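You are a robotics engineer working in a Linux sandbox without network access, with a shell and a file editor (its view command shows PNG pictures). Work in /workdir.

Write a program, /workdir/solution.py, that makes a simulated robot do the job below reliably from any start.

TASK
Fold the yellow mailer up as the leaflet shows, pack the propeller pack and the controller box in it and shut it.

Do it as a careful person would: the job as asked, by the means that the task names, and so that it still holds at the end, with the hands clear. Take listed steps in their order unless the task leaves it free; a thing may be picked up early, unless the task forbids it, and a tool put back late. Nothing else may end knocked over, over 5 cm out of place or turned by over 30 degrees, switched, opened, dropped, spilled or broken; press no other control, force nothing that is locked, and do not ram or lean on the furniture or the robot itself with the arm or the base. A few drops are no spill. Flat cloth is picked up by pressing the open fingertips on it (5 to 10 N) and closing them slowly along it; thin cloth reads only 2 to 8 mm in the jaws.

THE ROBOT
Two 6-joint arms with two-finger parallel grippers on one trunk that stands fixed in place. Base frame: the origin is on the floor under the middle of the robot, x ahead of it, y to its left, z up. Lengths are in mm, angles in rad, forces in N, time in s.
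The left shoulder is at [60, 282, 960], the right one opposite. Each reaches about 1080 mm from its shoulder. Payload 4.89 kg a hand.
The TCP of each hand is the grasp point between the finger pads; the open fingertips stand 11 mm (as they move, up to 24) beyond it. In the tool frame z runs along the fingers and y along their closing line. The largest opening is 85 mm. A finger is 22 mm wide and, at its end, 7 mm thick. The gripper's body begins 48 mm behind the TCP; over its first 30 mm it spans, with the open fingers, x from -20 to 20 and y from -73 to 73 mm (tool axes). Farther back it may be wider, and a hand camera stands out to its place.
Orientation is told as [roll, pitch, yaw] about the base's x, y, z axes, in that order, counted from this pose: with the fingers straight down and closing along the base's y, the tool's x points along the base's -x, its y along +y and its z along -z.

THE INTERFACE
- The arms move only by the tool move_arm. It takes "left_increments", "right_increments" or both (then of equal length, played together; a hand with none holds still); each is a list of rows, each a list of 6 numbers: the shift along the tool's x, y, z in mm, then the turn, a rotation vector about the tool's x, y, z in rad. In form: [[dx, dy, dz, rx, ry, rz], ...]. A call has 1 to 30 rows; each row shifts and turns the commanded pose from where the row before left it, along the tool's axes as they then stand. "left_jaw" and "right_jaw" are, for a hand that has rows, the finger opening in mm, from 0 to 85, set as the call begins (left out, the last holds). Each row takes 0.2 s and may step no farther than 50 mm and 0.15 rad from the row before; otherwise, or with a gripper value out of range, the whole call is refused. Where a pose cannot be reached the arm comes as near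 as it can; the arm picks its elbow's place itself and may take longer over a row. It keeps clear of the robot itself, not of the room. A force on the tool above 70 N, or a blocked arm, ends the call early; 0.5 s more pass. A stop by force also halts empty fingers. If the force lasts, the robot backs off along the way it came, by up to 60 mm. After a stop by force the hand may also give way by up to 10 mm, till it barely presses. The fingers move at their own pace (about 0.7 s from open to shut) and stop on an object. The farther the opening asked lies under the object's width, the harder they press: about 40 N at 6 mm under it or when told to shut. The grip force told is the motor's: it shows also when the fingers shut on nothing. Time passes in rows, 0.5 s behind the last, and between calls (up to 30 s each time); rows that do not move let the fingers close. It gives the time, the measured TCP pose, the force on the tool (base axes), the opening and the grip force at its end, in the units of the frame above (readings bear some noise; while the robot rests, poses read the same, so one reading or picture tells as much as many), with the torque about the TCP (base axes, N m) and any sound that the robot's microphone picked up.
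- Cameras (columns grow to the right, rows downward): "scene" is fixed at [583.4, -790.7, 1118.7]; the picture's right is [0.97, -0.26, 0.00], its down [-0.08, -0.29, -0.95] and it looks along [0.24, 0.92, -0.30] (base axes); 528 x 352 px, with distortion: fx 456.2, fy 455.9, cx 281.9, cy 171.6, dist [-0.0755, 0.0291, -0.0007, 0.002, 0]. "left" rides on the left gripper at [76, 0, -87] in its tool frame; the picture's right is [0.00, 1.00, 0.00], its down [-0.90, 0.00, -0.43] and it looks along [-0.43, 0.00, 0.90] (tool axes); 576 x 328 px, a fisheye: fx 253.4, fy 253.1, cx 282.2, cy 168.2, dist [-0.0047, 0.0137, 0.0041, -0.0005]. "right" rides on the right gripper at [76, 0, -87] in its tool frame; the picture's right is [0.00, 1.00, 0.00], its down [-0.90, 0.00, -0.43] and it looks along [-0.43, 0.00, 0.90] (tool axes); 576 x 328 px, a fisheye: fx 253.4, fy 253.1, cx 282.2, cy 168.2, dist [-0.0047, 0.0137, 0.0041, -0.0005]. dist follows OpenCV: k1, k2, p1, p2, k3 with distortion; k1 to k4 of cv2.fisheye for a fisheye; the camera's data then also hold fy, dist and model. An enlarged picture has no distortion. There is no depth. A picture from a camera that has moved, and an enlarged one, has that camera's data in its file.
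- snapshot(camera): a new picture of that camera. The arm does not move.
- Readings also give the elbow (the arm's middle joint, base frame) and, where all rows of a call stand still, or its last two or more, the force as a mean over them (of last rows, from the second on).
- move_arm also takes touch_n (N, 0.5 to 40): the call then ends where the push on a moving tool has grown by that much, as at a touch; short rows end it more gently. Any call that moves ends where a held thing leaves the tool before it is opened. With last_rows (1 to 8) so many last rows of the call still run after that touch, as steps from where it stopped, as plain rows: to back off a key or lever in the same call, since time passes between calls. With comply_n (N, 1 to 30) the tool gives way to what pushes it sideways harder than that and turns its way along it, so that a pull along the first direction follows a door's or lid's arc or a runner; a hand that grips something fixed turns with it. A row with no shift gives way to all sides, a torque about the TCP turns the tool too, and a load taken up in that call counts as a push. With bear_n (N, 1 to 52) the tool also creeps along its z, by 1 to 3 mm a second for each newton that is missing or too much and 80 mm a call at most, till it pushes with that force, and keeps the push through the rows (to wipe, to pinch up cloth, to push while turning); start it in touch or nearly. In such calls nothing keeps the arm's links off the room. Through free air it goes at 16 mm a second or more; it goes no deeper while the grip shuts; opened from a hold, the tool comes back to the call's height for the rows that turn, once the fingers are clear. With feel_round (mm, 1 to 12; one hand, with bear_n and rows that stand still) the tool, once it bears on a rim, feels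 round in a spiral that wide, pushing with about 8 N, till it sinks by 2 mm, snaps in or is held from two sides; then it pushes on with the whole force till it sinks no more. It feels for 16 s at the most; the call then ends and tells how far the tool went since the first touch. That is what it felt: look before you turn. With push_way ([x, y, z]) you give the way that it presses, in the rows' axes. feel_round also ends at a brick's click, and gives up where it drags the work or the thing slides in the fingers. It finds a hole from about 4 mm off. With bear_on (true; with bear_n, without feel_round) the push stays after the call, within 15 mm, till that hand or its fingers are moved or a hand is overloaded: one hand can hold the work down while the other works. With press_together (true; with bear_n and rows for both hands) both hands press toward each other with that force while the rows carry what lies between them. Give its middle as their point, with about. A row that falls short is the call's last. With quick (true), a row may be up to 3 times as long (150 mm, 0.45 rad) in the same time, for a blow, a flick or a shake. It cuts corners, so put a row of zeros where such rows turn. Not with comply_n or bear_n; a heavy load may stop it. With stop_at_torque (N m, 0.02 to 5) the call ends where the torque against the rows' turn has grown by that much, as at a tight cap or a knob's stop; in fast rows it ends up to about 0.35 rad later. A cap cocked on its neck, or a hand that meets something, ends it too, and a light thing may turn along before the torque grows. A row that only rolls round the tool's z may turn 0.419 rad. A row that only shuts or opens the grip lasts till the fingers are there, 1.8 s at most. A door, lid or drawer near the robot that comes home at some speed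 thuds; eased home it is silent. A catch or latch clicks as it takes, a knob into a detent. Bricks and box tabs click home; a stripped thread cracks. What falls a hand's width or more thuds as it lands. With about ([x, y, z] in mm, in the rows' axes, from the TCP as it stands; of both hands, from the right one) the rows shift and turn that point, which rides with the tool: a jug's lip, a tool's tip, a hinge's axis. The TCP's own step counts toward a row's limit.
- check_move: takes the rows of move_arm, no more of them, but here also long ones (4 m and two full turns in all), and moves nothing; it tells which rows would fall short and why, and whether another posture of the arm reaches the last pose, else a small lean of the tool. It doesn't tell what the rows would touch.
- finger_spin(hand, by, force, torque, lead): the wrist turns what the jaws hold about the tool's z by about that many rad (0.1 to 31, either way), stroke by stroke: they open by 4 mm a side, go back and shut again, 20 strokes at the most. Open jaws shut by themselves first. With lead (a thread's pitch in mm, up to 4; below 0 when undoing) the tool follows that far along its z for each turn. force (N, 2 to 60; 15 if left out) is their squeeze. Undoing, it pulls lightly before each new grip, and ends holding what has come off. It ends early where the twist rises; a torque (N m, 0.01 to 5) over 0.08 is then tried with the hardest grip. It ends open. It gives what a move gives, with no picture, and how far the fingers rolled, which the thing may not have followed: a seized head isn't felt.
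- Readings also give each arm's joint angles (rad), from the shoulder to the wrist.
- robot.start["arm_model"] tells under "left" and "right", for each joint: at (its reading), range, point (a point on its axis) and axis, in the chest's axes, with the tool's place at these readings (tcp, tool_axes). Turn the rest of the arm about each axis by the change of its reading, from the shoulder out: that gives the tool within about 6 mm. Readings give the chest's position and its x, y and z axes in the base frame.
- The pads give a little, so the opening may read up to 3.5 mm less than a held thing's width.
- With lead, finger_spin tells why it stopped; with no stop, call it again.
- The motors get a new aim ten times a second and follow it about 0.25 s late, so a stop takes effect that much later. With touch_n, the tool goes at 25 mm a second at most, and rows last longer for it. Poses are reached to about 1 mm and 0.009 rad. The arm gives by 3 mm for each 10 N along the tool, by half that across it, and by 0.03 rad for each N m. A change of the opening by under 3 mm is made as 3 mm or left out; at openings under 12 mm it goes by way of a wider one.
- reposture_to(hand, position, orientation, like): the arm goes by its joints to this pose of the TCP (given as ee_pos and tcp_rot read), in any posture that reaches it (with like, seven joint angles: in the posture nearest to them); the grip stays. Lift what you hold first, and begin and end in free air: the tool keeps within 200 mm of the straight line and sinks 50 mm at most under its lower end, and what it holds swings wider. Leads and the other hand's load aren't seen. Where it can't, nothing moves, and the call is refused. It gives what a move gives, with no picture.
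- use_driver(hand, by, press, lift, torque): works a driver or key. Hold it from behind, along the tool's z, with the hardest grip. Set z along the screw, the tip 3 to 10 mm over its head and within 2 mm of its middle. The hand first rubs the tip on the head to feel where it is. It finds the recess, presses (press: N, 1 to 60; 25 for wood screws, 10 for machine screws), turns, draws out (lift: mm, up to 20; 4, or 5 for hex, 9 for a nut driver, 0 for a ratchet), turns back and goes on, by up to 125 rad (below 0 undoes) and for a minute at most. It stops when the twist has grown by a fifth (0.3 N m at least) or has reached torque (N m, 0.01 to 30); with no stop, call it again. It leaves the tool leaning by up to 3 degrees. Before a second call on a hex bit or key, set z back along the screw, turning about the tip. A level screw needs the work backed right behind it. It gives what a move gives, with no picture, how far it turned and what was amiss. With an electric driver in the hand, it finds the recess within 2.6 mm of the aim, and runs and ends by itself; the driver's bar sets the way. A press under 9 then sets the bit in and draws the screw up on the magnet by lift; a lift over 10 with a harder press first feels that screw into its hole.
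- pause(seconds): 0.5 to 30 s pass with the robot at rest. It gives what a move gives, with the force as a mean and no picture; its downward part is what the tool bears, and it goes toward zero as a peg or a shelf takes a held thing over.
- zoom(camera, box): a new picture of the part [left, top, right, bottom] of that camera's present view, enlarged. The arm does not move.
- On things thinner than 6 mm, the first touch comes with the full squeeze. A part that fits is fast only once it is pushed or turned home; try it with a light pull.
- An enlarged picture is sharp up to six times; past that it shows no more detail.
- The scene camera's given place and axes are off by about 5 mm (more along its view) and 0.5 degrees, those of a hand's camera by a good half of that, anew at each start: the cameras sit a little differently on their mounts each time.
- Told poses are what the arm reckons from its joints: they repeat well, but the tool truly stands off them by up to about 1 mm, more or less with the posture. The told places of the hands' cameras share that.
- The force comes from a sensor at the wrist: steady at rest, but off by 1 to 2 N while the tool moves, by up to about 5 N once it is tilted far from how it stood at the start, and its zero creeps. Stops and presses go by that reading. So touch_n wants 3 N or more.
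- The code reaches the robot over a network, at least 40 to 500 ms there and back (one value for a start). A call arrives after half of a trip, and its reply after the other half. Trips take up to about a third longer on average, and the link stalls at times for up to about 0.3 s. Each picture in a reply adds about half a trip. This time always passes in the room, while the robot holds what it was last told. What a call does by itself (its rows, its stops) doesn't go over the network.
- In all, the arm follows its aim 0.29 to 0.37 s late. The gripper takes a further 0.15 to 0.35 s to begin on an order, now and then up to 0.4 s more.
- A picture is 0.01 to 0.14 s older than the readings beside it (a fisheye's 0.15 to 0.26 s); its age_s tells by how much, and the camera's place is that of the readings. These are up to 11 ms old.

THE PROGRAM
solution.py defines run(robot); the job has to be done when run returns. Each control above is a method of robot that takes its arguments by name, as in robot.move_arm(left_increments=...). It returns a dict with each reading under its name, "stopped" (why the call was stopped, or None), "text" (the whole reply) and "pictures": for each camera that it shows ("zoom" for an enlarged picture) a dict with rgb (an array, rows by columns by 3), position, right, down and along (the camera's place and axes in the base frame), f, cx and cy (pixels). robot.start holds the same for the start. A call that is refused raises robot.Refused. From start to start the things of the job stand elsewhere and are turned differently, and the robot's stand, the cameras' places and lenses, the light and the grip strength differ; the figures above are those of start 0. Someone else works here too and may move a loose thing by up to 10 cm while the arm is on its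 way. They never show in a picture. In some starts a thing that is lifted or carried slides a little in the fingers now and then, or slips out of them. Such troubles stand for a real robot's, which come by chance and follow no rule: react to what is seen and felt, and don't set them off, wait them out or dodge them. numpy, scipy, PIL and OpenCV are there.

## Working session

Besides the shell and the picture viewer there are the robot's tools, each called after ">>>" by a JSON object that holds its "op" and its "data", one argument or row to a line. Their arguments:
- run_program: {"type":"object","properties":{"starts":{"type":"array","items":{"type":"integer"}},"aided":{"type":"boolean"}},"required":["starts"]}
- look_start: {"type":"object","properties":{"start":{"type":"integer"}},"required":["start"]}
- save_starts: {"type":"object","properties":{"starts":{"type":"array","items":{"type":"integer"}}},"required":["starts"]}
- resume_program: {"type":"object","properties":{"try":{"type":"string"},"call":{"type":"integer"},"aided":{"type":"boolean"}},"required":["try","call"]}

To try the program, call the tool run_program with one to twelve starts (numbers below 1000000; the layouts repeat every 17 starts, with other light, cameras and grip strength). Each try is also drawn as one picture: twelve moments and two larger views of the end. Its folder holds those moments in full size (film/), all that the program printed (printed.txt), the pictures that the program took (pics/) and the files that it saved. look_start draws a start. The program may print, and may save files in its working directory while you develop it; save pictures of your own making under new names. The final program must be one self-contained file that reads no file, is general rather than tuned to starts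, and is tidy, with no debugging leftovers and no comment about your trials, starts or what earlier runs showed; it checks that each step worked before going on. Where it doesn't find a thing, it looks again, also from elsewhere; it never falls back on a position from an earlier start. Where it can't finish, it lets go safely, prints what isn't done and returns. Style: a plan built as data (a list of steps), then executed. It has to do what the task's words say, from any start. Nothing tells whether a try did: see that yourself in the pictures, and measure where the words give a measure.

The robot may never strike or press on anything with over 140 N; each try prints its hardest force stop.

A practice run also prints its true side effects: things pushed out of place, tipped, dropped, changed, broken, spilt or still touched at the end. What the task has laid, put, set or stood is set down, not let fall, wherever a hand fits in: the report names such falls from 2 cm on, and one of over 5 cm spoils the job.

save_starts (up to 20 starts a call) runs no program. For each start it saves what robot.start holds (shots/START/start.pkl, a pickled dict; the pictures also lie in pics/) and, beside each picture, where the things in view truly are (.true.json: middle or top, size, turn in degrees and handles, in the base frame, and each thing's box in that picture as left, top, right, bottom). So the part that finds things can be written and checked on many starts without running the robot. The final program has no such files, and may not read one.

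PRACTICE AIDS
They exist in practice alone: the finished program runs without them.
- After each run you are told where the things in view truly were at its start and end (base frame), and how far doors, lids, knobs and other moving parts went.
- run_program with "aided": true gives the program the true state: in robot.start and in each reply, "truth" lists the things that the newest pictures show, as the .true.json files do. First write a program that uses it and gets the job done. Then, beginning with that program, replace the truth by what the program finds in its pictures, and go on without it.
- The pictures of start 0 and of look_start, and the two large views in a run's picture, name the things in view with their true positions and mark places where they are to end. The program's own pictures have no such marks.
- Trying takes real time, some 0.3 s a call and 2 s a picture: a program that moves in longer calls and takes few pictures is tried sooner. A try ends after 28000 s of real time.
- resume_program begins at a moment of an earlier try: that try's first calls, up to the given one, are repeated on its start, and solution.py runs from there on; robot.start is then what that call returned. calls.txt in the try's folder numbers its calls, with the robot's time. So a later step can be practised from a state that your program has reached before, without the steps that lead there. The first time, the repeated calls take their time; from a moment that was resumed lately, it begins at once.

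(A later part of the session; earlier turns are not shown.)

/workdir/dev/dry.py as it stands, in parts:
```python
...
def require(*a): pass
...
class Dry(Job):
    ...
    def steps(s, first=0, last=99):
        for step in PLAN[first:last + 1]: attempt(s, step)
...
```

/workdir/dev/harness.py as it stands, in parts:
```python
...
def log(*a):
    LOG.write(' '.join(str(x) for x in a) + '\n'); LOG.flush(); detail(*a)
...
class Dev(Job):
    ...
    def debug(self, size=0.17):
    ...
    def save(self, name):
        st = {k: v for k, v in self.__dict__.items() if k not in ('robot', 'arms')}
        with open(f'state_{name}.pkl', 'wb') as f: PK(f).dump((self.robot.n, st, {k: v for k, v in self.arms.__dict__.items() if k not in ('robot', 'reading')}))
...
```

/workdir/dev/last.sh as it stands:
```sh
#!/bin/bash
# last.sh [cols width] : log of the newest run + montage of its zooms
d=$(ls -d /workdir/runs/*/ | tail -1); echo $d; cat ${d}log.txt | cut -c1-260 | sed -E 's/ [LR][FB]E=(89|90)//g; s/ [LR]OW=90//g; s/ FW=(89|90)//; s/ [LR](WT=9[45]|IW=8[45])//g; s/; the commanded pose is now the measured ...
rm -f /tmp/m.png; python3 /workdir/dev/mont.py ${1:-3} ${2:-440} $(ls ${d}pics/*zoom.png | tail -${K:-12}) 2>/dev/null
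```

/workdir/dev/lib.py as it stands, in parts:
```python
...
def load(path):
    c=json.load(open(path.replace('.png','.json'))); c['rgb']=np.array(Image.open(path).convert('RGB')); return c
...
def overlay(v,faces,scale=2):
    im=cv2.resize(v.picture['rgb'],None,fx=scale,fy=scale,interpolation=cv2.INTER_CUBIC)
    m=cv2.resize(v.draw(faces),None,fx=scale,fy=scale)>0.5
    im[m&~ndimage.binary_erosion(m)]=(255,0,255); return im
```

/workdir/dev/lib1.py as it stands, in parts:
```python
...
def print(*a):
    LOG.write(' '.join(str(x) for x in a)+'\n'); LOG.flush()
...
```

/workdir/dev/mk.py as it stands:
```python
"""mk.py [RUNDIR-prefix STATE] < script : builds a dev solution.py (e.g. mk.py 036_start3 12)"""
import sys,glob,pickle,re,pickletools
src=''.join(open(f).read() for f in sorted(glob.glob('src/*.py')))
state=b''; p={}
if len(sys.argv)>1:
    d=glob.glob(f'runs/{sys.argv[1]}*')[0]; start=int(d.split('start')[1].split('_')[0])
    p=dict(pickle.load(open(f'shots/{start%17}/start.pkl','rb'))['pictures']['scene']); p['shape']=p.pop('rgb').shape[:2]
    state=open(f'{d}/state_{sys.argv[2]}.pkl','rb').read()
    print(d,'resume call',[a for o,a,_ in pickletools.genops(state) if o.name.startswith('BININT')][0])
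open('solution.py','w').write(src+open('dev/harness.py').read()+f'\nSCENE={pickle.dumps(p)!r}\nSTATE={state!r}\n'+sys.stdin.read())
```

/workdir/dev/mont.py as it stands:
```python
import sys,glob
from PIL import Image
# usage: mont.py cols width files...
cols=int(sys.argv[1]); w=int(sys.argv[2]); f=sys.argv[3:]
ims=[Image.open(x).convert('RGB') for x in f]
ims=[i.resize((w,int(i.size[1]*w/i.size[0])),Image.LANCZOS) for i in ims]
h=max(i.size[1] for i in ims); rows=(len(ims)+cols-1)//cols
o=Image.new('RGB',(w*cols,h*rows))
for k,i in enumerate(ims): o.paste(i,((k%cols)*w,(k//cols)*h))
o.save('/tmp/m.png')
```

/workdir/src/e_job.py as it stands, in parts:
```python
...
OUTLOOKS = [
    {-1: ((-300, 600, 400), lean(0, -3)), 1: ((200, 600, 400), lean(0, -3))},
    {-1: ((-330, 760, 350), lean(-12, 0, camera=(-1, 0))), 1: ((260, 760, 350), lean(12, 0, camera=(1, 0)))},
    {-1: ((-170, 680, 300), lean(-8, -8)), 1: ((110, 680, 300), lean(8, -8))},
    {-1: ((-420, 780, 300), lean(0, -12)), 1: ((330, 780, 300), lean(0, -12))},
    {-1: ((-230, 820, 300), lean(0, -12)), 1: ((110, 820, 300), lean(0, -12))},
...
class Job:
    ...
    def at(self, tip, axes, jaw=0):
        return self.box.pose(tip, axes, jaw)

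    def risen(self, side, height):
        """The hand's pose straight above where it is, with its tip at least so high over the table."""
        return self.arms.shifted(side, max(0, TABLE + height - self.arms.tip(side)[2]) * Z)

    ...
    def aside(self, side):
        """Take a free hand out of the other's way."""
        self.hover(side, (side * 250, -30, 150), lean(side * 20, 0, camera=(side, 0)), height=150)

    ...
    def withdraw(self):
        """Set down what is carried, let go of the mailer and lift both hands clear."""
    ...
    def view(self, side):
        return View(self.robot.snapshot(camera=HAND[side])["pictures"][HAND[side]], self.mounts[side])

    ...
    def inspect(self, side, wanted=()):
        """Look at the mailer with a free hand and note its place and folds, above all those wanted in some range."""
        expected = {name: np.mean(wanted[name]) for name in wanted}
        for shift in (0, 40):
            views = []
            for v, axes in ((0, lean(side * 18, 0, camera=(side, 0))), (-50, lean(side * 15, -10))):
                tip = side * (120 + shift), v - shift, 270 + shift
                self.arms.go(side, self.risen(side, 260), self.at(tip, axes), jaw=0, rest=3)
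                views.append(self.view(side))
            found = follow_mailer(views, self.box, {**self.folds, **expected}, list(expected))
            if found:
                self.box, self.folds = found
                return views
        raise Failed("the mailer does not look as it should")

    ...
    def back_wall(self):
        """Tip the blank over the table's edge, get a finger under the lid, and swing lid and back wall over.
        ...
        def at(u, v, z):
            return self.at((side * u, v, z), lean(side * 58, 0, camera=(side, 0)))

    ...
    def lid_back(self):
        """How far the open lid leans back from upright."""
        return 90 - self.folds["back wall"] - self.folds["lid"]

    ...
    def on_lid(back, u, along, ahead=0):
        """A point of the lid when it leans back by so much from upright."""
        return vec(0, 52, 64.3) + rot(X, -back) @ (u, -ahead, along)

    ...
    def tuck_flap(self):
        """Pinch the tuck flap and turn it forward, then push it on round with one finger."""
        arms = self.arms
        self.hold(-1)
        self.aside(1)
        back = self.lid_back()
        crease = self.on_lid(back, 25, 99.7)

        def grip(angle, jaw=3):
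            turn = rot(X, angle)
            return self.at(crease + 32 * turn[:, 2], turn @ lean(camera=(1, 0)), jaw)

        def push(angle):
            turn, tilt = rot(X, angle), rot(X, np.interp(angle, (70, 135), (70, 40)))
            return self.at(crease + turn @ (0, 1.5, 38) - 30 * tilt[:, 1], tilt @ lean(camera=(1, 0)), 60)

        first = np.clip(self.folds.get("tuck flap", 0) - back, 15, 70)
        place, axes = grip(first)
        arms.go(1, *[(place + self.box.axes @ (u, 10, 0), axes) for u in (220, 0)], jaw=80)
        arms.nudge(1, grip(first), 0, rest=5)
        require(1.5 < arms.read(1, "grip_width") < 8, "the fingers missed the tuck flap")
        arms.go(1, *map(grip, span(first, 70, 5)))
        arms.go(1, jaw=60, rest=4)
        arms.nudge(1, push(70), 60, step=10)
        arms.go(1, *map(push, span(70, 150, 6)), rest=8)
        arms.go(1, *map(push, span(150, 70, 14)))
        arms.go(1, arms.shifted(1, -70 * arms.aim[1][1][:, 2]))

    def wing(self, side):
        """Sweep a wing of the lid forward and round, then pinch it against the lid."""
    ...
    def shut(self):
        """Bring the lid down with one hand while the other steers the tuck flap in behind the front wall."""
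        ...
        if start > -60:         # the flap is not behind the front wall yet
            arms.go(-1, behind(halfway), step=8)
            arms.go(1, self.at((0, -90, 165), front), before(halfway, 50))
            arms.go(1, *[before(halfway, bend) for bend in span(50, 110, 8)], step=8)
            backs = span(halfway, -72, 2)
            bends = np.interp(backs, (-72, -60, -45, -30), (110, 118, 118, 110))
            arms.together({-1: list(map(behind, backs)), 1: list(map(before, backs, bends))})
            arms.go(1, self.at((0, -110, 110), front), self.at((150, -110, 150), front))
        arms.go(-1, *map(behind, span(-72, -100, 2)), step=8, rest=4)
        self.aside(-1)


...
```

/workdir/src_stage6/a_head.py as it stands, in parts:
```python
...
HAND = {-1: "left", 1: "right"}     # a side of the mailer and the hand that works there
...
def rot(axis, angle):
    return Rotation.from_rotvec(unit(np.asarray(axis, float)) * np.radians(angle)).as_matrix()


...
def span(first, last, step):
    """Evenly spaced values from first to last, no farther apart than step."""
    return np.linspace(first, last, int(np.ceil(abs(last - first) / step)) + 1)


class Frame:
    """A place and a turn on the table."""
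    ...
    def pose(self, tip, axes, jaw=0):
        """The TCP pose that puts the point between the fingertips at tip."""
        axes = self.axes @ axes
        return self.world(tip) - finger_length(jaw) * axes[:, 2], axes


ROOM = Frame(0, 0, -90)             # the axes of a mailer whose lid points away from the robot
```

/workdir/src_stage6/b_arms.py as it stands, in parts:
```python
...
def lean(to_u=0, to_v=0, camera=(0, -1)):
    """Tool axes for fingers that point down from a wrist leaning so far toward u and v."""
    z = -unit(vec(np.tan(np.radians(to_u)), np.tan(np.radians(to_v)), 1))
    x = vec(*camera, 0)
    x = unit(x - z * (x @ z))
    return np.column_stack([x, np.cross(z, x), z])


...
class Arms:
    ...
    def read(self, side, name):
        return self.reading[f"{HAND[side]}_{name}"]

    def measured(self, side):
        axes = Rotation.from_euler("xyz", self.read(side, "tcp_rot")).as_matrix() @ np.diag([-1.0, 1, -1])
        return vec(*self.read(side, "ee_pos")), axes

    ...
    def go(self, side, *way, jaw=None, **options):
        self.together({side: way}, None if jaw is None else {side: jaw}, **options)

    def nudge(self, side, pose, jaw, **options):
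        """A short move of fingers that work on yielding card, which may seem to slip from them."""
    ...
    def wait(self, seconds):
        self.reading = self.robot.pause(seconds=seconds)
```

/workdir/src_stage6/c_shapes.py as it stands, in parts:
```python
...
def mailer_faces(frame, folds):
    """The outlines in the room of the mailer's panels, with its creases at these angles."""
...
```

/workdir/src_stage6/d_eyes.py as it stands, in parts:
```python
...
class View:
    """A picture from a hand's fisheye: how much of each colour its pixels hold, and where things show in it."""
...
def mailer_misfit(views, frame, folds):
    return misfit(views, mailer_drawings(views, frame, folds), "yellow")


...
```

```bash
cd /workdir && d=$(ls -d runs/*/ | tail -1); cut -c1-230 $d/log.txt
```

```text
start [686.0, -9.0, 751.0] -89.0 tilt 0 {'LID': 68.3, 'TF': 105.4, 'LW': 90.0, 'FW': 90.5, 'BW': 91.2, 'RW': 90.5} [0.9, 1.3, 2.8] [ -0.7 -13.2  92.5]
pressed [683.0, -10.0, 751.0] -89.0 tilt 0 {'LID': 91.5, 'TF': 88.8, 'FW': 89.3, 'BW': 91.2, 'LW': 90.0, 'RW': 90.5} [-3.3, 1.5, 16.3] [  0.1 -20.4  65. ]
lift -96 [683.0, -10.0, 751.0] -89.0 tilt 0 {'LID': 91.5, 'TF': 88.7, 'FW': 89.3, 'BW': 91.2, 'LW': 90.0, 'RW': 90.5} [-0.5, 0.6, 7.4] [  0.  -20.3  65.5]
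lift -92 [683.0, -10.0, 751.0] -89.0 tilt 0 {'LID': 91.0, 'TF': 88.7, 'FW': 89.3, 'BW': 91.1, 'LW': 90.0, 'RW': 90.5} [0.4, 0.5, 1.4] [  0.  -20.4  67. ]
lift -88 [683.0, -10.0, 751.0] -89.0 tilt 0 {'LID': 90.8, 'TF': 88.8, 'FW': 89.3, 'BW': 91.1, 'LW': 90.0, 'RW': 90.5} [-0.5, 0.8, 1.5] [  0.2 -20.4  71.1]
lift -84 [683.0, -10.0, 751.0] -89.0 tilt 0 {'LID': 90.8, 'TF': 88.8, 'FW': 89.3, 'BW': 91.1, 'LW': 90.0, 'RW': 90.5} [0.2, 1.3, 1.5] [  0.2 -19.4  76.1]
lift -76 [683.0, -10.0, 751.0] -89.0 tilt 0 {'LID': 90.8, 'TF': 88.8, 'FW': 89.3, 'BW': 91.1, 'LW': 90.0, 'RW': 90.5} [0.4, 0.4, 1.5] [  0.3 -16.7  86.5]
lift -60 [683.0, -10.0, 751.0] -89.0 tilt 0 {'LID': 90.8, 'BW': 91.1, 'TF': 88.8, 'FW': 89.3, 'LW': 90.0, 'RW': 90.5} [0.3, 0.3, 2.1] [ -0.1  -6.6 107.2]
pressed [683.0, -10.0, 751.0] -89.0 tilt 0 {'LID': 91.5, 'TF': 88.1, 'FW': 89.3, 'BW': 91.2, 'LW': 90.0, 'RW': 90.5} [-3.4, 1.4, 15.6] [  0.1 -19.7  65. ]
waited [683.0, -10.0, 751.0] -89.0 tilt 0 {'LID': 91.5, 'TF': 88.1, 'FW': 89.2, 'BW': 91.2, 'LW': 90.0, 'RW': 90.5} [-2.9, 1.4, 15.7] [  0.1 -19.5  65. ]
lift -96 [683.0, -10.0, 751.0] -89.0 tilt 0 {'LID': 91.5, 'TF': 88.1, 'FW': 89.2, 'BW': 91.2, 'LW': 90.0, 'RW': 90.5} [1.7, -1.4, 7.8] [  0.1 -19.5  65.4]
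lift -92 [683.0, -10.0, 751.0] -89.0 tilt 0 {'LID': 91.2, 'TF': 88.4, 'FW': 89.2, 'BW': 91.1, 'LW': 90.0, 'RW': 90.5} [1.4, 0.9, 2.3] [ -0.  -19.4  66.7]
lift -88 [683.0, -10.0, 751.0] -89.0 tilt 0 {'LID': 91.0, 'TF': 88.6, 'FW': 89.2, 'BW': 91.1, 'LW': 90.0, 'RW': 90.5} [1.1, -0.4, 2.1] [ -0.  -19.8  71.1]
lift -84 [683.0, -10.0, 751.0] -89.0 tilt 0 {'LID': 91.0, 'TF': 88.6, 'FW': 89.2, 'BW': 91.1, 'LW': 90.0, 'RW': 90.5} [-0.4, -0.1, 1.0] [ -0.  -19.8  75.1]
lift -76 [683.0, -10.0, 751.0] -89.0 tilt 0 {'LID': 91.0, 'TF': 88.6, 'FW': 89.2, 'BW': 91.1, 'LW': 90.0, 'RW': 90.5} [1.3, 0.7, 1.2] [ -0.1 -16.6  86.8]
lift -60 [683.0, -10.0, 751.0] -89.0 tilt 0 {'LID': 91.0, 'BW': 91.1, 'TF': 88.6, 'FW': 89.2, 'LW': 90.0, 'RW': 90.5} [1.3, -0.2, 1.6] [  0.   -6.7 107.2]
    dbg LID=91 LIW=87 LW=90 LWT=93 RW=90 TF=89 box [683.0, -10.0] -89.0 tilt 0 err [ 6.4 -2.  -1.7] [array([  0. ,  -6.7, 107.2]), array([ 149.7, -110. ,  150.4])]
```

```bash
cd /workdir && cat dev/lib.py; ls runs/056_start36/pics | tail -14; tail -22 runs/056_start36/detail.txt | cut -c1-200
```

```text
import glob, json, pickle, time, sys
exec(''.join(open(f).read() for f in sorted(glob.glob('/workdir/src/*.py'))))
from PIL import Image
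np.set_printoptions(precision=1, suppress=True, linewidth=200)
def load(path):
    c=json.load(open(path.replace('.png','.json'))); c['rgb']=np.array(Image.open(path).convert('RGB')); return c
def truth(s):
    T={}
    for f in glob.glob(f'/workdir/shots/{s}/pics/*.true.json'):
        d=json.load(open(f))
        for t in (d if isinstance(d,list) else d['things']): T[t['name']]=t
    return T
def overlay(v,faces,scale=2):
    im=cv2.resize(v.picture['rgb'],None,fx=scale,fy=scale,interpolation=cv2.INTER_CUBIC)
    m=cv2.resize(v.draw(faces),None,fx=scale,fy=scale)>0.5
    im[m&~ndimage.binary_erosion(m)]=(255,0,255); return im
346_left.json
346_left.png
368_right.json
368_right.png
370_right.json
370_right.png
371_zoom.json
371_zoom.png
378_right.json
378_right.png
380_right.json
380_right.png
385_zoom.json
385_zoom.png
  #314 842.2 shut:1024 LR FL [2.6, 1.4, 6.0] w0.0 FR [-4.5, 0.5, -1.4] w0.0
  #315 844.4 shut:1025 R FL [0.9, 1.3, 2.8] w0.0 FR [-2.3, 0.4, 0.0] w0.0
  #316 849.2 shut:1026 L FL [-2.9, 2.1, 16.1] w0.0 FR [-2.7, 0.6, -0.2] w0.0
  #317 853.3 hover:519 L FL [0.1, 0.3, 1.0] w0.0 FR [-2.8, 0.4, 0.2] w0.0
  #318 858.1 inspect:606 R FL [0.1, 1.2, 1.0] w0.0 FR [-1.0, 1.5, -0.2] w0.0
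  #320 862.8 inspect:606 R FL [0.9, 1.0, 1.4] w0.0 FR [-0.9, 1.0, -0.1] w0.0
    #321 saw BW=93 LID=65 FW=94 TF=123 | LID=65 LIW=87 LW=90 LWT=93 RW=90 TF=105 box [685.0, -9.0] -89.0 tilt 0 err [ 0.   1.  -0.7]
  TROUBLE the lid stands at 65 degrees, the tuck flap stands at 123 degrees
    dbg LID=65 LIW=87 LW=90 LWT=93 RW=90 TF=105 box [685.0, -9.0] -89.0 tilt 0 err [ 0.   1.  -0.7] [array([-247.1,  -21.3,  149.7]), array([122.9, -47.8, 270.6])]
  #323 866.8 withdraw:563 LR FL [0.7, 0.8, 1.3] w0.0 FR [-1.1, 0.8, -0.4] w0.0
  #324 868.1 withdraw:564 LR FL [0.7, 0.3, 0.4] w0.0 FR [-0.6, 1.2, -0.4] w0.0
  #325 869.7 withdraw:565 LR FL [-0.2, 0.8, 0.6] w0.0 FR [-0.8, 1.4, -0.3] w0.0
  #326 874.3 withdraw:566 LR FL [0.7, -0.3, -0.7] w0.0 FR [-0.6, 0.2, 0.1] w0.0
  #327 878.4 inspect:606 R FL [1.2, -0.6, -0.3] w0.0 FR [-0.5, 1.4, 0.3] w0.0
  #329 883.1 inspect:606 R FL [1.2, -0.1, -0.4] w0.0 FR [-0.9, 1.1, -0.1] w0.0
    #330 saw BW=94 LID=91 FW=94 TF=90 | LID=65 LW=90 LWT=93 RW=90 TF=105 box [685.0, -9.0] -89.0 tilt 0 err [ 0.2  1.9 -0.7]
[24] @330 end
  #331 887.0 withdraw:563 LR FL [1.4, 0.2, -1.5] w0.0 FR [-0.8, 0.8, -0.2] w0.0
  #332 888.4 withdraw:564 LR FL [1.3, -0.1, -0.2] w0.0 FR [-0.7, 1.3, -0.5] w0.0
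  #333 889.5 withdraw:565 LR FL [0.8, -0.3, -0.2] w0.0 FR [-0.8, 1.2, -0.4] w0.0
  #334 891.5 withdraw:566 LR FL [1.1, 0.0, -0.4] w0.0 FR [-0.7, 0.0, -0.3] w0.0
    dbg LID=65 LW=90 LWT=93 RW=90 TF=105 box [685.0, -9.0] -89.0 tilt 0 err [ 0.2  1.9 -0.7] [array([-308.2,  -84.1,  399.2]), array([191.6, -86.7, 400.4])]
```

```bash
cd /workdir && cat > /tmp/t.py <<'E'
exec(open('/workdir/dev/lib.py').read())
d='/workdir/runs/056_start36/pics/'
folds={'back wall':91,'front wall':90,'lid':65,'tuck flap':105}
for n in HAND.values():
    for p in ('front ear','back ear','outer wall','wall top','inner wall','wing'): folds[f'{n} {p}']=90
ims=[]
for names in (('368','370'),('378','380')):
    vs=[View(load(d+n+'_right.png'),np.zeros(6)) for n in names]
    fr=Frame(685,-9,-89)
    print([(a,round(mailer_misfit(vs,fr,{**folds,'lid':a}))) for a in range(40,131,5)])
    ims.append(np.hstack([overlay(v,mailer_faces(fr,folds),1) for v in vs]))
ims.append(np.hstack([np.dstack([v.share['yellow']*255,v.known['yellow']*255,v.known['yellow']*0]).astype(np.uint8) for v in vs]))
Image.fromarray(np.vstack(ims)).save('/tmp/m.png')
E
python3 /tmp/t.py
```

```text
[(40, 7418), (45, 7298), (50, 7147), (55, 6968), (60, 6773), (65, 6564), (70, 6457), (75, 6588), (80, 6660), (85, 6671), (90, 6671), (95, 6671), (100, 6671), (105, 6671), (110, 6671), (115, 6671), (120, 6671), (125, 6671), (130, 6677)]
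[(40, 7370), (45, 7217), (50, 7051), (55, 6867), (60, 6678), (65, 6452), (70, 6355), (75, 6482), (80, 6550), (85, 6559), (90, 6559), (95, 6559), (100, 6559), (105, 6559), (110, 6559), (115, 6559), (120, 6559), (125, 6559), (130, 6566)]
```

View /tmp/m.png

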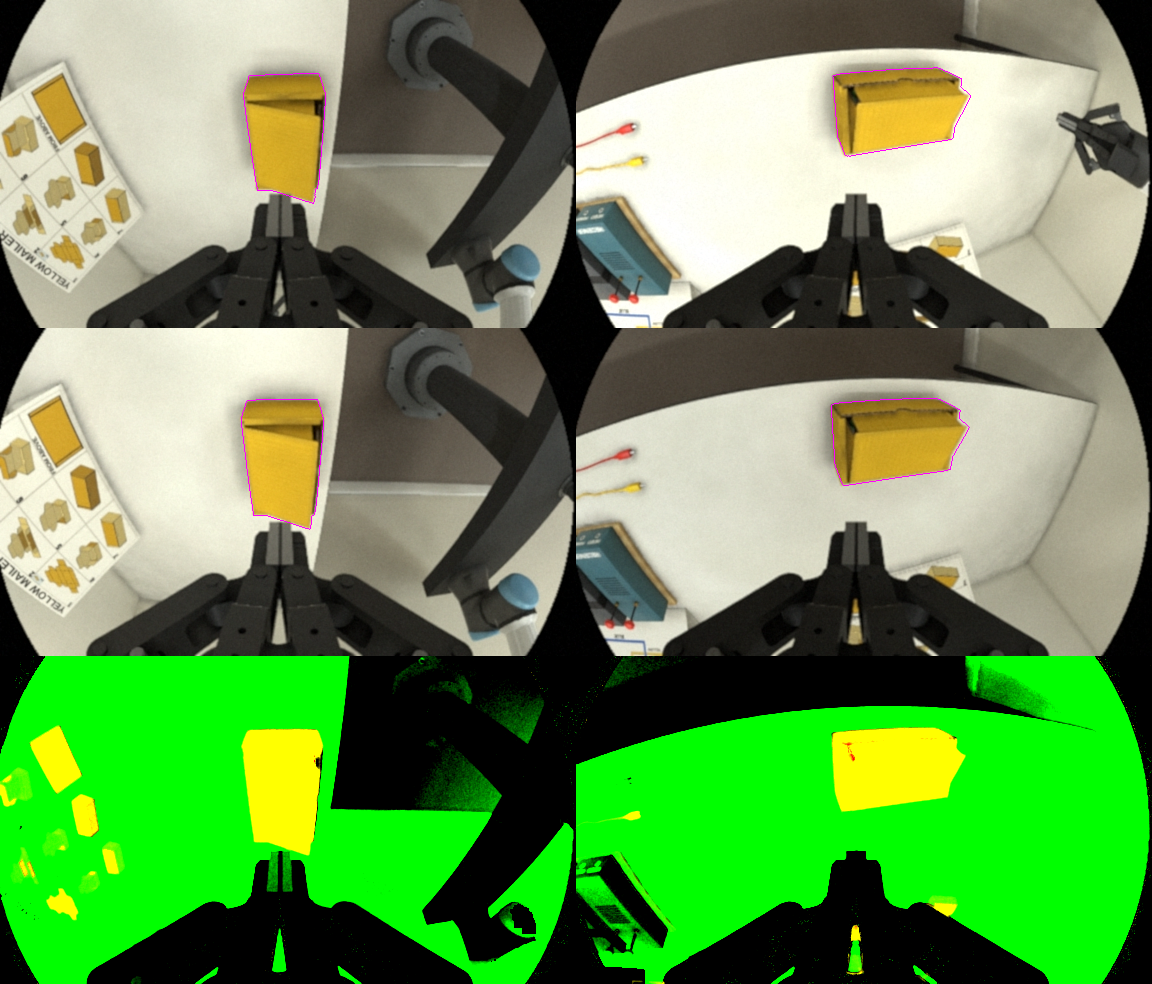

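```bash
cd /workdir; awk '/^\[19\]/{f=1} f' runs/056_start43/detail.txt | cut -c1-200 | sed -n '18,48p'
```

```text
  #235 602.8 hover:519 R FL [0.0, -0.2, -0.1] w45.6 FR [-0.9, -0.1, 1.4] w0.0
  #236 604.6 carry:660 L FL [0.0, -0.6, -0.4] w45.6 FR [-1.2, 0.0, 1.1] w0.0
    item green 75 [657.3 240.5] 273 err [ 0.3  0.5 -0.2] [ 2. -1.]
  #238 608.1 carry:660 L FL [0.0, 0.0, 0.4] w45.6 FR [-1.4, 0.4, 1.1] w0.0
  #239 609.9 carry:660 L FL [-0.1, 0.0, 0.2] w45.6 FR [-1.4, 0.5, 1.1] w0.0
  #240 611.9 carry:660 L FL [0.5, -1.1, -0.2] w45.6 FR [-1.2, 0.5, 1.2] w0.0
  #241 613.9 set_down:670 L FL [0.2, -0.5, 0.1] w52.8 FR [-1.3, 0.5, 1.3] w0.0
  #242 616.1 set_down:672 L FL [0.7, -0.5, 0.4] w52.8 FR [-1.2, 0.5, 0.6] w0.0
  #244 619.3 hover:519 L FL [0.6, -0.1, -0.1] w0.0 FR [-1.0, 0.0, 0.5] w0.0
  #245 622.1 inspect:606 L FL [0.6, 0.6, -0.3] w0.0 FR [-0.7, 0.3, 0.6] w0.0
  #247 626.5 inspect:606 L FL [0.6, 0.2, -0.7] w0.0 FR [-0.4, -0.3, 1.1] w0.0
    #248 saw BW=90 LID=-25 FW=91 | LID=-24 RIW=86 RWT=93 box [676.0, -7.0] -87.0 tilt 0 err [ 1.8 -1.7  0.9]
    item green 21.0 [669.8  -7.7] 273 err [-0.2 -0.7 -0.2] [-2. -8.]
[20] @248 tuck_flap
  #249 630.9 hover:519 R FL [0.6, 0.2, -0.5] w0.0 FR [-1.2, -0.9, 1.4] w0.0
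  #250 635.1 hover:519 L FL [0.1, -0.2, -0.2] w22.0 FR [-0.5, -0.8, 1.0] w0.0
  #251 637.0 hold:541 L FL [0.8, -0.3, -0.1] w22.0 FR [-0.8, 0.3, 1.4] w0.0
  #252 638.4 hold:542 L FL [1.1, -0.3, -0.4] w22.0 FR [-1.1, 0.4, 1.2] w0.0
  #253 640.6 hold:544 L FL [0.8, -0.3, -0.5] w2.9 FR [-1.3, 0.3, 1.1] w0.0
  #254 642.0 hold:545 L FL [-1.0, -0.1, 10.4] w2.9 FR [-0.9, 0.3, 1.3] w0.0
  #255 643.4 hover:519 R FL [-0.9, -0.1, 10.6] w2.9 FR [-1.0, 0.4, 1.4] w0.0
  #256 646.2 tuck_flap:959 R FL [-0.1, -1.3, 10.0] w2.9 FR [-0.2, 0.5, 1.8] w80.0
  #257 648.9 tuck_flap:960 R FL [0.7, 0.0, 0.1] w2.9 FR [0.3, 0.0, 0.3] w0.0
      #257 tuck_flap:960 stopped in row 6 (right hand): the held thing left the tool; the commanded pose is now the measured one
  #258 650.9 tuck_flap:960 LR FL [-0.6, 1.8, 13.1] w3.2 FR [0.0, 0.4, 0.2] w0.0
  TROUBLE the fingers missed the tuck flap
    dbg LID=-14 TF=-22 box [677.0, -6.0] -86.0 tilt 0 err [ 0.8 -2.7 -0.1] [array([-32.8, -51.3,  48.3]), array([ 25.3,  84.9, 186. ])]
  #260 652.2 release:552 L FL [1.1, 1.9, 4.3] w3.2 FR [0.2, 0.5, 0.5] w0.0
  #261 654.6 release:553 L FL [0.7, 0.1, -0.3] w23.9 FR [0.1, 0.4, 0.3] w0.0
  #262 655.8 release:554 L FL [0.9, -0.4, -0.9] w23.9 FR [-0.3, 0.5, 0.8] w0.0
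  #263 657.0 withdraw:563 LR FL [0.8, -0.3, -0.5] w23.9 FR [0.2, -0.4, 0.3] w0.0
```

```bash
cd /workdir && python3 dev/mk.py 056_start43 20 <<'E'
def script(j):
    arms=j.arms; j.robot.n=255
    arms.aim={s:arms.measured(s) for s in HAND}; arms.jaw={s:0 for s in HAND}
    back = j.lid_back(); log('back',back)
    crease = j.on_lid(back, 25, 99.7)
    def grip(angle, jaw=3):
        turn = rot(X, angle)
        return j.at(crease + 32 * turn[:, 2], turn @ lean(camera=(1, 0)), jaw)
    place, axes = grip(15)
    arms.go(1, *[(place + j.box.axes @ (u, 10, 0), axes) for u in (220, 0)], jaw=80); j.debug(0.13)
    for jaw in (60,45,30,15,0):
        arms.nudge(1, grip(15) if jaw<60 else (place + j.box.axes @ (0, 5, 0), axes), jaw, rest=4); j.debug(0.13)
E
```

```text
runs/056_start43 resume call 248
```

>>> {"op": "resume_program", "data": {
  "try": "056_start43",
  "call": 255,
  "aided": true
}}

```text
start 43: the program ran to its end; ended at 659 s after 12 calls; force stops 0; side effects: mailer front is still touched; mailer flap is still touched; picture: runs/067_start43/film.png
truly, at the start (base frame, mm): yellow mailer middle [738.0, -72.0, 752.0], turned -106.0 degrees; propeller pack middle [775.0, 363.0, 758.0], turned 57.0 degrees; yellow mailer inside top [742.0, -73.0, 753.0], turned -106.0 degrees; controller box middle [945.0, -361.0, 759.0], turned -73.0 degrees; yellow mailer left front ear middle [688.0, 54.0, 752.0], turned to -0.0 degrees (shut 90.0, open 0.0); yellow mailer left inner wall middle [789.0, 110.0, 752.0], turned to -0.0 degrees (shut 90.0, open 0.0); yellow mailer left wall top middle [780.0, 78.0, 752.0], turned to -0.0 degrees (shut 90.0, open 0.0); yellow mailer left outer wall middle [770.0, 44.0, 752.0], turned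 to 0.0 degrees (shut 90.0, open 0.0); yellow mailer front wall middle [658.0, -49.0, 752.0], turned to -0.0 degrees (shut 90.0, open 0.0); red plug middle [651.0, -503.0, 757.0], turned 0.0 degrees
truly, at the end (base frame, mm): yellow mailer middle [679.0, -6.0, 752.0], turned -86.0 degrees; propeller pack middle [672.0, -6.0, 780.0], turned -87.0 degrees; yellow mailer inside top [683.0, -6.0, 754.0], turned -86.0 degrees; controller box middle [684.0, -8.0, 763.0], turned 5.0 degrees; yellow mailer tuck flap middle [761.0, 0.0, 936.0], turned to 35.3 degrees (shut 90.0, open 0.0); yellow mailer front wall middle [627.0, -10.0, 783.0], turned to 90.1 degrees (shut 90.0, open 0.0); yellow mailer left front ear middle [644.0, 77.0, 782.0], turned to 89.4 degrees (shut 90.0, open 0.0); yellow mailer left wall top middle [672.0, 79.0, 815.0], turned to 91.8 degrees (shut 90.0, open 0.0); yellow mailer left inner wall middle [673.0, 75.0, 784.0], turned to 87.5 degrees (shut 90.0, open 0.0); yellow mailer left outer wall middle [672.0, 82.0, 784.0], turned to 89.6 degrees (shut 90.0, open 0.0); yellow mailer left back ear middle [702.0, 81.0, 783.0], turned to 89.4 degrees (shut 90.0, open 0.0); yellow mailer lid middle [750.0, -1.0, 862.0], turned to -20.5 degrees (shut 90.0, open 0.0); yellow mailer back wall middle [731.0, -2.0, 785.0], turned to 88.2 degrees (shut 90.0, open 0.0); yellow mailer right lid wing middle [757.0, -101.0, 862.0], turned to 0.0 degrees (shut 90.0, open 0.0); yellow mailer right front ear middle [656.0, -93.0, 782.0], turned to 89.4 degrees (shut 90.0, open 0.0); yellow mailer right wall top middle [685.0, -91.0, 815.0], turned to 92.9 degrees (shut 90.0, open 0.0)
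truly, parts that move: yellow mailer left front ear turns from 90 (shut) to 0 (open) degrees: -0 at the start, -25.4 to 160.2 on the way, 89.4 at the end; yellow mailer left inner wall turns from 90 (shut) to 0 (open) degrees: -0 at the start, -0 to 110 on the way, 87.5 at the end; yellow mailer left wall top turns from 90 (shut) to 0 (open) degrees: -0 at the start, -0 to 99.6 on the way, 91.8 at the end; yellow mailer left outer wall turns from 90 (shut) to 0 (open) degrees: 0 at the start, -0.2 to 90.4 on the way, 89.6 at the end; yellow mailer front wall turns from 90 (shut) to 0 (open) degrees: -0 at the start, -2.8 to 145.6 on the way, 90.1 at the end; yellow mailer right front ear turns from 90 (shut) to 0 (open) degrees: -0 at the start, -25.4 to 159.2 on the way, 89.4 at the end; yellow mailer right wall top turns from 90 (shut) to 0 (open) degrees: -0 at the start, -0 to 98.5 on the way, 92.9 at the end; yellow mailer right inner wall turns from 90 (shut) to 0 (open) degrees: -0 at the start, -0 to 98.9 on the way, 86.4 at the end
```

```bash
cd /workdir && dev/last.sh 3 440
```

```text
/workdir/runs/067_start43/
back 24.321241016525256
    dbg LID=-24 LIW=87 RWT=93 box [677.0, -6.0] -86.0 tilt 0 err [ 0.8 -2.7 -0.1] [array([-32.9, -51.4,  48.3]), array([ 25.5,  92.4, 197.7])]
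    dbg LID=-24 LIW=87 RWT=93 box [677.0, -6.0] -86.0 tilt 0 err [ 0.8 -2.7 -0.1] [array([-32.9, -51.4,  48.2]), array([ 25.2,  89.3, 192. ])]
    dbg LID=-19 RWT=93 box [677.0, -6.0] -86.0 tilt 0 err [ 0.8 -2.7 -0.1] [array([-32.9, -51.4,  48.2]), array([ 24.8,  85.4, 189. ])]
    dbg LID=-17 RWT=93 box [677.0, -6.0] -86.0 tilt 0 err [ 0.8 -2.7 -0.1] [array([-33. , -51.3,  48.2]), array([ 24.8,  85.7, 187.6])]
    dbg LID=-16 TF=8 box [677.0, -6.0] -86.0 tilt 0 err [ 0.8 -2.7 -0.1] [array([-33. , -51.3,  48.2]), array([ 24.9,  85.3, 186.9])]
    dbg LID=-20 RWT=93 TF=35 box [679.0, -6.0] -86.0 tilt 1 err [-1.2 -2.7 -0.1] [array([-32.9, -50.4,  48.3]), array([ 25.4,  84. , 184.8])]
```

View /tmp/m.png

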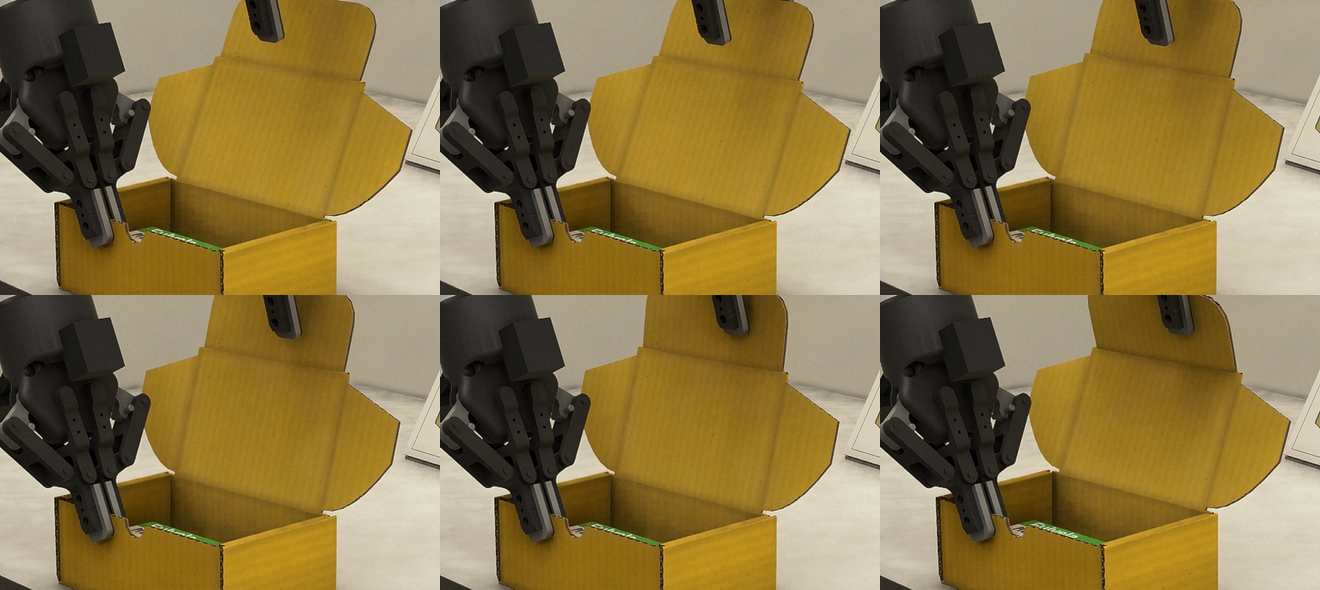

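```bash
cd /workdir && python3 - <<'E'
p='src/e_job.py'; s=open(p).read()
def rep(a,b):
    global s
    assert s.count(a)==1,a
    s=s.replace(a,b)
rep('''        first = np.clip(self.folds.get("tuck flap", 0) - back, 15, 70)
        place, axes = grip(first)
        arms.go(1, *[(place + self.box.axes @ (u, 10, 0), axes) for u in (220, 0)], jaw=80)
        arms.nudge(1, grip(first), 0, rest=5)
        require(1.5 < arms.read(1, "grip_width") < 8, "the fingers missed the tuck flap")
        arms.go(1, *map(grip, span(first, 70, 5)))
''','''        first = np.clip(self.folds.get("tuck flap", 0) - back, -35, 70)
        firm, (place, axes) = max(first, 15), grip(first)
        arms.go(1, *[(place + self.box.axes @ (u, 0, 0), axes) for u in (220, 0)], jaw=80)
        for angle, jaw in ((first, 14), (firm, 14), (firm, 0)):
            arms.nudge(1, grip(angle), jaw, turn=5, rest=4)
        require(1.5 < arms.read(1, "grip_width") < 8, "the fingers missed the tuck flap")
        arms.go(1, *map(grip, span(firm, 70, 5)))
''')
rep('''        arms.go(-1, *map(behind, span(-72, -100, 2)), step=8, rest=4)
        self.aside(-1)
''','''        arms.go(-1, *map(behind, span(-72, -100, 2)), step=8)
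        arms.wait(15)
        arms.go(-1, *map(behind, span(-100, -86, 0.8)))     # let up slowly, or the lid jumps open
        self.aside(-1)
''')
rep('''        expected = {name: np.mean(wanted[name]) for name in wanted}
        for shift in (0, 40):
            views = []
            for v, axes in ((0, lean(side * 18, 0, camera=(side, 0))), (-50, lean(side * 15, -10))):
                tip = side * (120 + shift), v - shift, 270 + shift
                self.arms.go(side, self.risen(side, 260), self.at(tip, axes), jaw=0, rest=3)
                views.append(self.view(side))
''','''        expected = {name: np.mean(wanted[name]) for name in wanted}
        outlooks = [(120, 0, 270, lean(side * 18, 0, camera=(side, 0))), (120, -50, 270, lean(side * 15, -10))]
        if expected.get("lid", 0) > 45:     # a lid that stands ajar shows only from the side
            outlooks.insert(0, (170, 0, 160, lean(side * 48, 0, camera=(side, 0))))
        for shift in (0, 40):
            views = []
            for u, v, z, axes in outlooks:
                tip = side * (u + shift), v - shift, z + shift
                self.arms.go(side, self.risen(side, 260), self.at(tip, axes), jaw=0, rest=3)
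                views.append(self.view(side))
''')
open(p,'w').write(s)
E
python3 dev/dry.py 600,-10 655,-22 655,2 <<'E'
YLIM=530; ELIM=0.3
def script(j):
    j.steps=None
    for s in HAND: j.arms.go(s, ROOM.pose(*OUTLOOKS[0][s]))
    j.align=lambda: None
    j.back_wall()
    j.folds={'back wall':90,'lid':-33,'front wall':90,'left outer wall':90,'right outer wall':90}
    j.tuck_flap(); j.wing(1); j.wing(-1); j.shut(); Job.inspect
    j.arms.go(1, j.risen(1,260), j.at((170,0,160), lean(48,0,camera=(1,0)))); j.arms.go(1, j.risen(1,260), j.at((210,-40,200), lean(48,0,camera=(1,0))))
E
python3 dev/mk.py 056_start43 20 <<'E'
def script(j):
    j.steps(20,23,4); j.withdraw(); j.debug()
E
```

```text
edge 600.0 y -10.0
right ['together:174', 'tuck_flap:963'] err 799 elbow 0.03 sinw2 0.95 w3 1.66
right ['nudge:183', 'tuck_flap:965'] err 801 elbow 0.03 sinw2 0.95 w3 1.29
right ['nudge:183', 'tuck_flap:965'] err 938 elbow 0.03 sinw2 0.97 w3 1.26
right ['nudge:183', 'tuck_flap:965'] err 785 elbow 2.61 sinw2 1.00 w3 1.22
right ['together:174', 'tuck_flap:967'] err 785 elbow 1.96 sinw2 0.90 w3 1.39
right ['together:174', 'tuck_flap:968'] err 398 elbow 1.96 sinw2 0.90 w3 1.39
right ['nudge:183', 'tuck_flap:969'] err 393 elbow 1.95 sinw2 0.89 w3 1.39
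right ['together:174', 'tuck_flap:970'] err 560 elbow 1.95 sinw2 0.89 w3 1.39
right ['together:174', 'tuck_flap:971'] err 560 elbow 1.95 sinw2 0.89 w3 1.39
right ['together:174', 'tuck_flap:972'] err 375 elbow 2.03 sinw2 0.87 w3 1.37
right ['together:174', 'hover:519', 'aside:523'] err 1244 elbow 0.03 sinw2 0.83 w3 2.03
right ['together:174', 'wing:990'] err 1212 elbow 0.03 sinw2 0.40 w3 1.39
right ['together:174', 'wing:991'] err 1101 elbow 0.03 sinw2 0.38 w3 1.28
right ['nudge:183', 'wing:992'] err 1101 elbow 0.03 sinw2 0.38 w3 1.06
right ['together:174', 'wing:993'] err 1100 elbow 0.03 sinw2 0.38 w3 1.06
right ['nudge:183', 'wing:994'] err 1093 elbow 0.03 sinw2 0.38 w3 1.11
right ['together:174', 'wing:995'] err 1063 elbow 0.03 sinw2 0.38 w3 1.43
right ['together:174', 'hover:519', 'hold:540'] err 1257 elbow 0.03 sinw2 0.42 w3 1.42
right ['together:174', 'hold:541', 'wing:977'] err 1327 elbow 0.03 sinw2 0.91 w3 1.08
right ['together:174', 'hold:542', 'wing:977'] err 1348 elbow 0.03 sinw2 0.93 w3 0.91
right ['together:174', 'hold:544', 'wing:977'] err 1348 elbow 0.03 sinw2 0.93 w3 0.90
right ['together:174', 'hold:545', 'wing:977'] err 1350 elbow 0.03 sinw2 0.93 w3 0.90
right ['release:552', 'shut:1000'] err 1348 elbow 0.03 sinw2 0.93 w3 0.90
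right ['release:553', 'shut:1000'] err 1348 elbow 0.03 sinw2 0.93 w3 0.90
right ['release:554', 'shut:1000'] err 1326 elbow 0.03 sinw2 0.93 w3 0.95
right ['together:174', 'hover:519', 'aside:523'] err 1290 elbow 0.03 sinw2 0.93 w3 1.26
right ['together:174', 'hover:519', 'shut:1018'] err 1385 elbow 0.03 sinw2 0.86 w3 2.17
right ['together:174', 'shut:1019'] err 741 elbow 2.86 sinw2 0.87 w3 2.09
right ['together:174', 'shut:1022'] err 735 elbow 2.86 sinw2 0.86 w3 2.09
right ['together:174', 'shut:1025'] err 716 elbow 2.86 sinw2 0.84 w3 2.08
right ['together:174', 'shut:1026'] err 741 elbow 2.86 sinw2 0.83 w3 2.04
right ['together:174', 'shut:1029'] err 747 elbow 2.86 sinw2 0.83 w3 2.05
right ['together:174', 'shut:1030'] err 701 elbow 2.86 sinw2 0.85 w3 2.23
right ['together:174'] err 511 elbow 2.17 sinw2 0.70 w3 2.24
right ['together:174'] err 422 elbow 1.86 sinw2 0.69 w3 1.22
 rows 664
edge 655.0 y -22.0
right ['together:174', 'tuck_flap:963'] err 808 elbow 0.03 sinw2 0.95 w3 1.67
right ['nudge:183', 'tuck_flap:965'] err 811 elbow 0.03 sinw2 0.95 w3 1.31
right ['nudge:183', 'tuck_flap:965'] err 945 elbow 0.03 sinw2 0.97 w3 1.32
right ['nudge:183', 'tuck_flap:965'] err 792 elbow 2.51 sinw2 1.00 w3 1.26
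right ['together:174', 'tuck_flap:967'] err 792 elbow 1.86 sinw2 0.92 w3 1.42
right ['together:174', 'tuck_flap:968'] err 417 elbow 1.86 sinw2 0.92 w3 1.42
right ['nudge:183', 'tuck_flap:969'] err 412 elbow 1.86 sinw2 0.92 w3 1.41
right ['together:174', 'tuck_flap:970'] err 574 elbow 1.86 sinw2 0.92 w3 1.41
right ['together:174', 'tuck_flap:971'] err 574 elbow 1.86 sinw2 0.92 w3 1.41
right ['together:174', 'tuck_flap:972'] err 393 elbow 1.94 sinw2 0.90 w3 1.40
right ['together:174', 'hover:519', 'aside:523'] err 843 elbow 2.02 sinw2 0.90 w3 2.23
right ['together:174', 'wing:990'] err 972 elbow 2.52 sinw2 0.64 w3 1.73
right ['together:174', 'wing:991'] err 947 elbow 2.47 sinw2 0.58 w3 1.71
right ['nudge:183', 'wing:992'] err 914 elbow 2.48 sinw2 0.58 w3 1.59
right ['together:174', 'wing:993'] err 913 elbow 2.48 sinw2 0.58 w3 1.58
right ['nudge:183', 'wing:994'] err 918 elbow 2.50 sinw2 0.58 w3 1.59
right ['together:174', 'wing:995'] err 1013 elbow 2.57 sinw2 0.50 w3 1.97
right ['together:174', 'hover:519', 'hold:540'] err 1072 elbow 2.74 sinw2 0.71 w3 2.21
right ['together:174', 'hold:541', 'wing:977'] err 778 elbow 2.78 sinw2 0.91 w3 1.59
right ['together:174', 'hold:542', 'wing:977'] err 734 elbow 2.72 sinw2 0.91 w3 1.38
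right ['together:174', 'hold:544', 'wing:977'] err 722 elbow 2.72 sinw2 0.91 w3 1.36
right ['together:174', 'hold:545', 'wing:977'] err 720 elbow 2.72 sinw2 0.91 w3 1.36
right ['release:552', 'shut:1000'] err 721 elbow 2.72 sinw2 0.91 w3 1.36
right ['release:553', 'shut:1000'] err 721 elbow 2.72 sinw2 0.91 w3 1.36
right ['release:554', 'shut:1000'] err 766 elbow 2.78 sinw2 0.91 w3 1.41
right ['together:174', 'hover:519', 'aside:523'] err 844 elbow 2.86 sinw2 0.70 w3 2.04
right ['together:174', 'hover:519', 'shut:1018'] err 852 elbow 2.37 sinw2 0.96 w3 2.64
right ['together:174', 'shut:1019'] err 455 elbow 2.35 sinw2 1.00 w3 2.64
right ['together:174', 'shut:1022'] err 458 elbow 2.37 sinw2 1.00 w3 2.64
right ['together:174', 'shut:1025'] err 520 elbow 2.41 sinw2 1.00 w3 2.62
right ['together:174', 'shut:1026'] err 520 elbow 2.36 sinw2 1.00 w3 2.63
right ['together:174', 'shut:1029'] err 500 elbow 2.35 sinw2 1.00 w3 2.63
right ['together:174', 'shut:1030'] err 462 elbow 2.42 sinw2 0.99 w3 2.81
right ['together:174'] err 797 elbow 2.76 sinw2 0.68 w3 2.81
right ['together:174'] err 859 elbow 2.79 sinw2 0.68 w3 1.89
 rows 664
edge 655.0 y 2.0
right ['together:174', 'tuck_flap:963'] err 812 elbow 0.03 sinw2 0.95 w3 1.64
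right ['nudge:183', 'tuck_flap:965'] err 815 elbow 0.03 sinw2 0.94 w3 1.29
right ['nudge:183', 'tuck_flap:965'] err 948 elbow 0.03 sinw2 0.96 w3 1.29
right ['nudge:183', 'tuck_flap:965'] err 795 elbow 2.49 sinw2 1.00 w3 1.23
right ['together:174', 'tuck_flap:967'] err 795 elbow 1.82 sinw2 0.91 w3 1.40
right ['together:174', 'tuck_flap:968'] err 425 elbow 1.82 sinw2 0.91 w3 1.40
right ['nudge:183', 'tuck_flap:969'] err 421 elbow 1.81 sinw2 0.90 w3 1.40
right ['together:174', 'tuck_flap:970'] err 580 elbow 1.81 sinw2 0.90 w3 1.40
right ['together:174', 'tuck_flap:971'] err 580 elbow 1.81 sinw2 0.90 w3 1.40
right ['together:174', 'tuck_flap:972'] err 402 elbow 1.90 sinw2 0.88 w3 1.39
right ['together:174', 'hover:519', 'aside:523'] err 836 elbow 1.98 sinw2 0.88 w3 1.90
right ['together:174', 'wing:990'] err 962 elbow 2.47 sinw2 0.62 w3 1.71
right ['together:174', 'wing:991'] err 935 elbow 2.42 sinw2 0.56 w3 1.68
right ['nudge:183', 'wing:992'] err 901 elbow 2.43 sinw2 0.56 w3 1.55
right ['together:174', 'wing:993'] err 900 elbow 2.43 sinw2 0.56 w3 1.54
right ['nudge:183', 'wing:994'] err 906 elbow 2.45 sinw2 0.57 w3 1.55
right ['together:174', 'wing:995'] err 961 elbow 2.52 sinw2 0.46 w3 1.67
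right ['together:174', 'hover:519', 'hold:540'] err 1012 elbow 2.65 sinw2 0.48 w3 2.02
right ['together:174', 'hold:541', 'wing:977'] err 774 elbow 2.75 sinw2 0.91 w3 1.55
right ['together:174', 'hold:542', 'wing:977'] err 731 elbow 2.69 sinw2 0.91 w3 1.34
right ['together:174', 'hold:544', 'wing:977'] err 719 elbow 2.69 sinw2 0.91 w3 1.32
right ['together:174', 'hold:545', 'wing:977'] err 718 elbow 2.68 sinw2 0.91 w3 1.32
right ['release:552', 'shut:1000'] err 719 elbow 2.69 sinw2 0.91 w3 1.32
right ['release:553', 'shut:1000'] err 719 elbow 2.69 sinw2 0.91 w3 1.32
right ['release:554', 'shut:1000'] err 761 elbow 2.75 sinw2 0.91 w3 1.37
right ['together:174', 'hover:519', 'aside:523'] err 837 elbow 2.85 sinw2 0.91 w3 1.92
right ['together:174', 'hover:519', 'shut:1018'] err 809 elbow 2.34 sinw2 0.81 w3 2.61
right ['together:174', 'shut:1019'] err 462 elbow 2.32 sinw2 1.00 w3 2.61
right ['together:174', 'shut:1022'] err 466 elbow 2.34 sinw2 1.00 w3 2.61
right ['together:174', 'shut:1025'] err 526 elbow 2.38 sinw2 1.00 w3 2.60
right ['together:174', 'shut:1026'] err 526 elbow 2.33 sinw2 1.00 w3 2.60
right ['together:174', 'shut:1029'] err 507 elbow 2.32 sinw2 1.00 w3 2.60
right ['together:174', 'shut:1030'] err 470 elbow 2.39 sinw2 0.99 w3 2.77
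right ['together:174'] err 782 elbow 2.73 sinw2 0.67 w3 2.77
right ['together:174'] err 843 elbow 2.75 sinw2 0.67 w3 1.85
 rows 664
runs/056_start43 resume call 248
```

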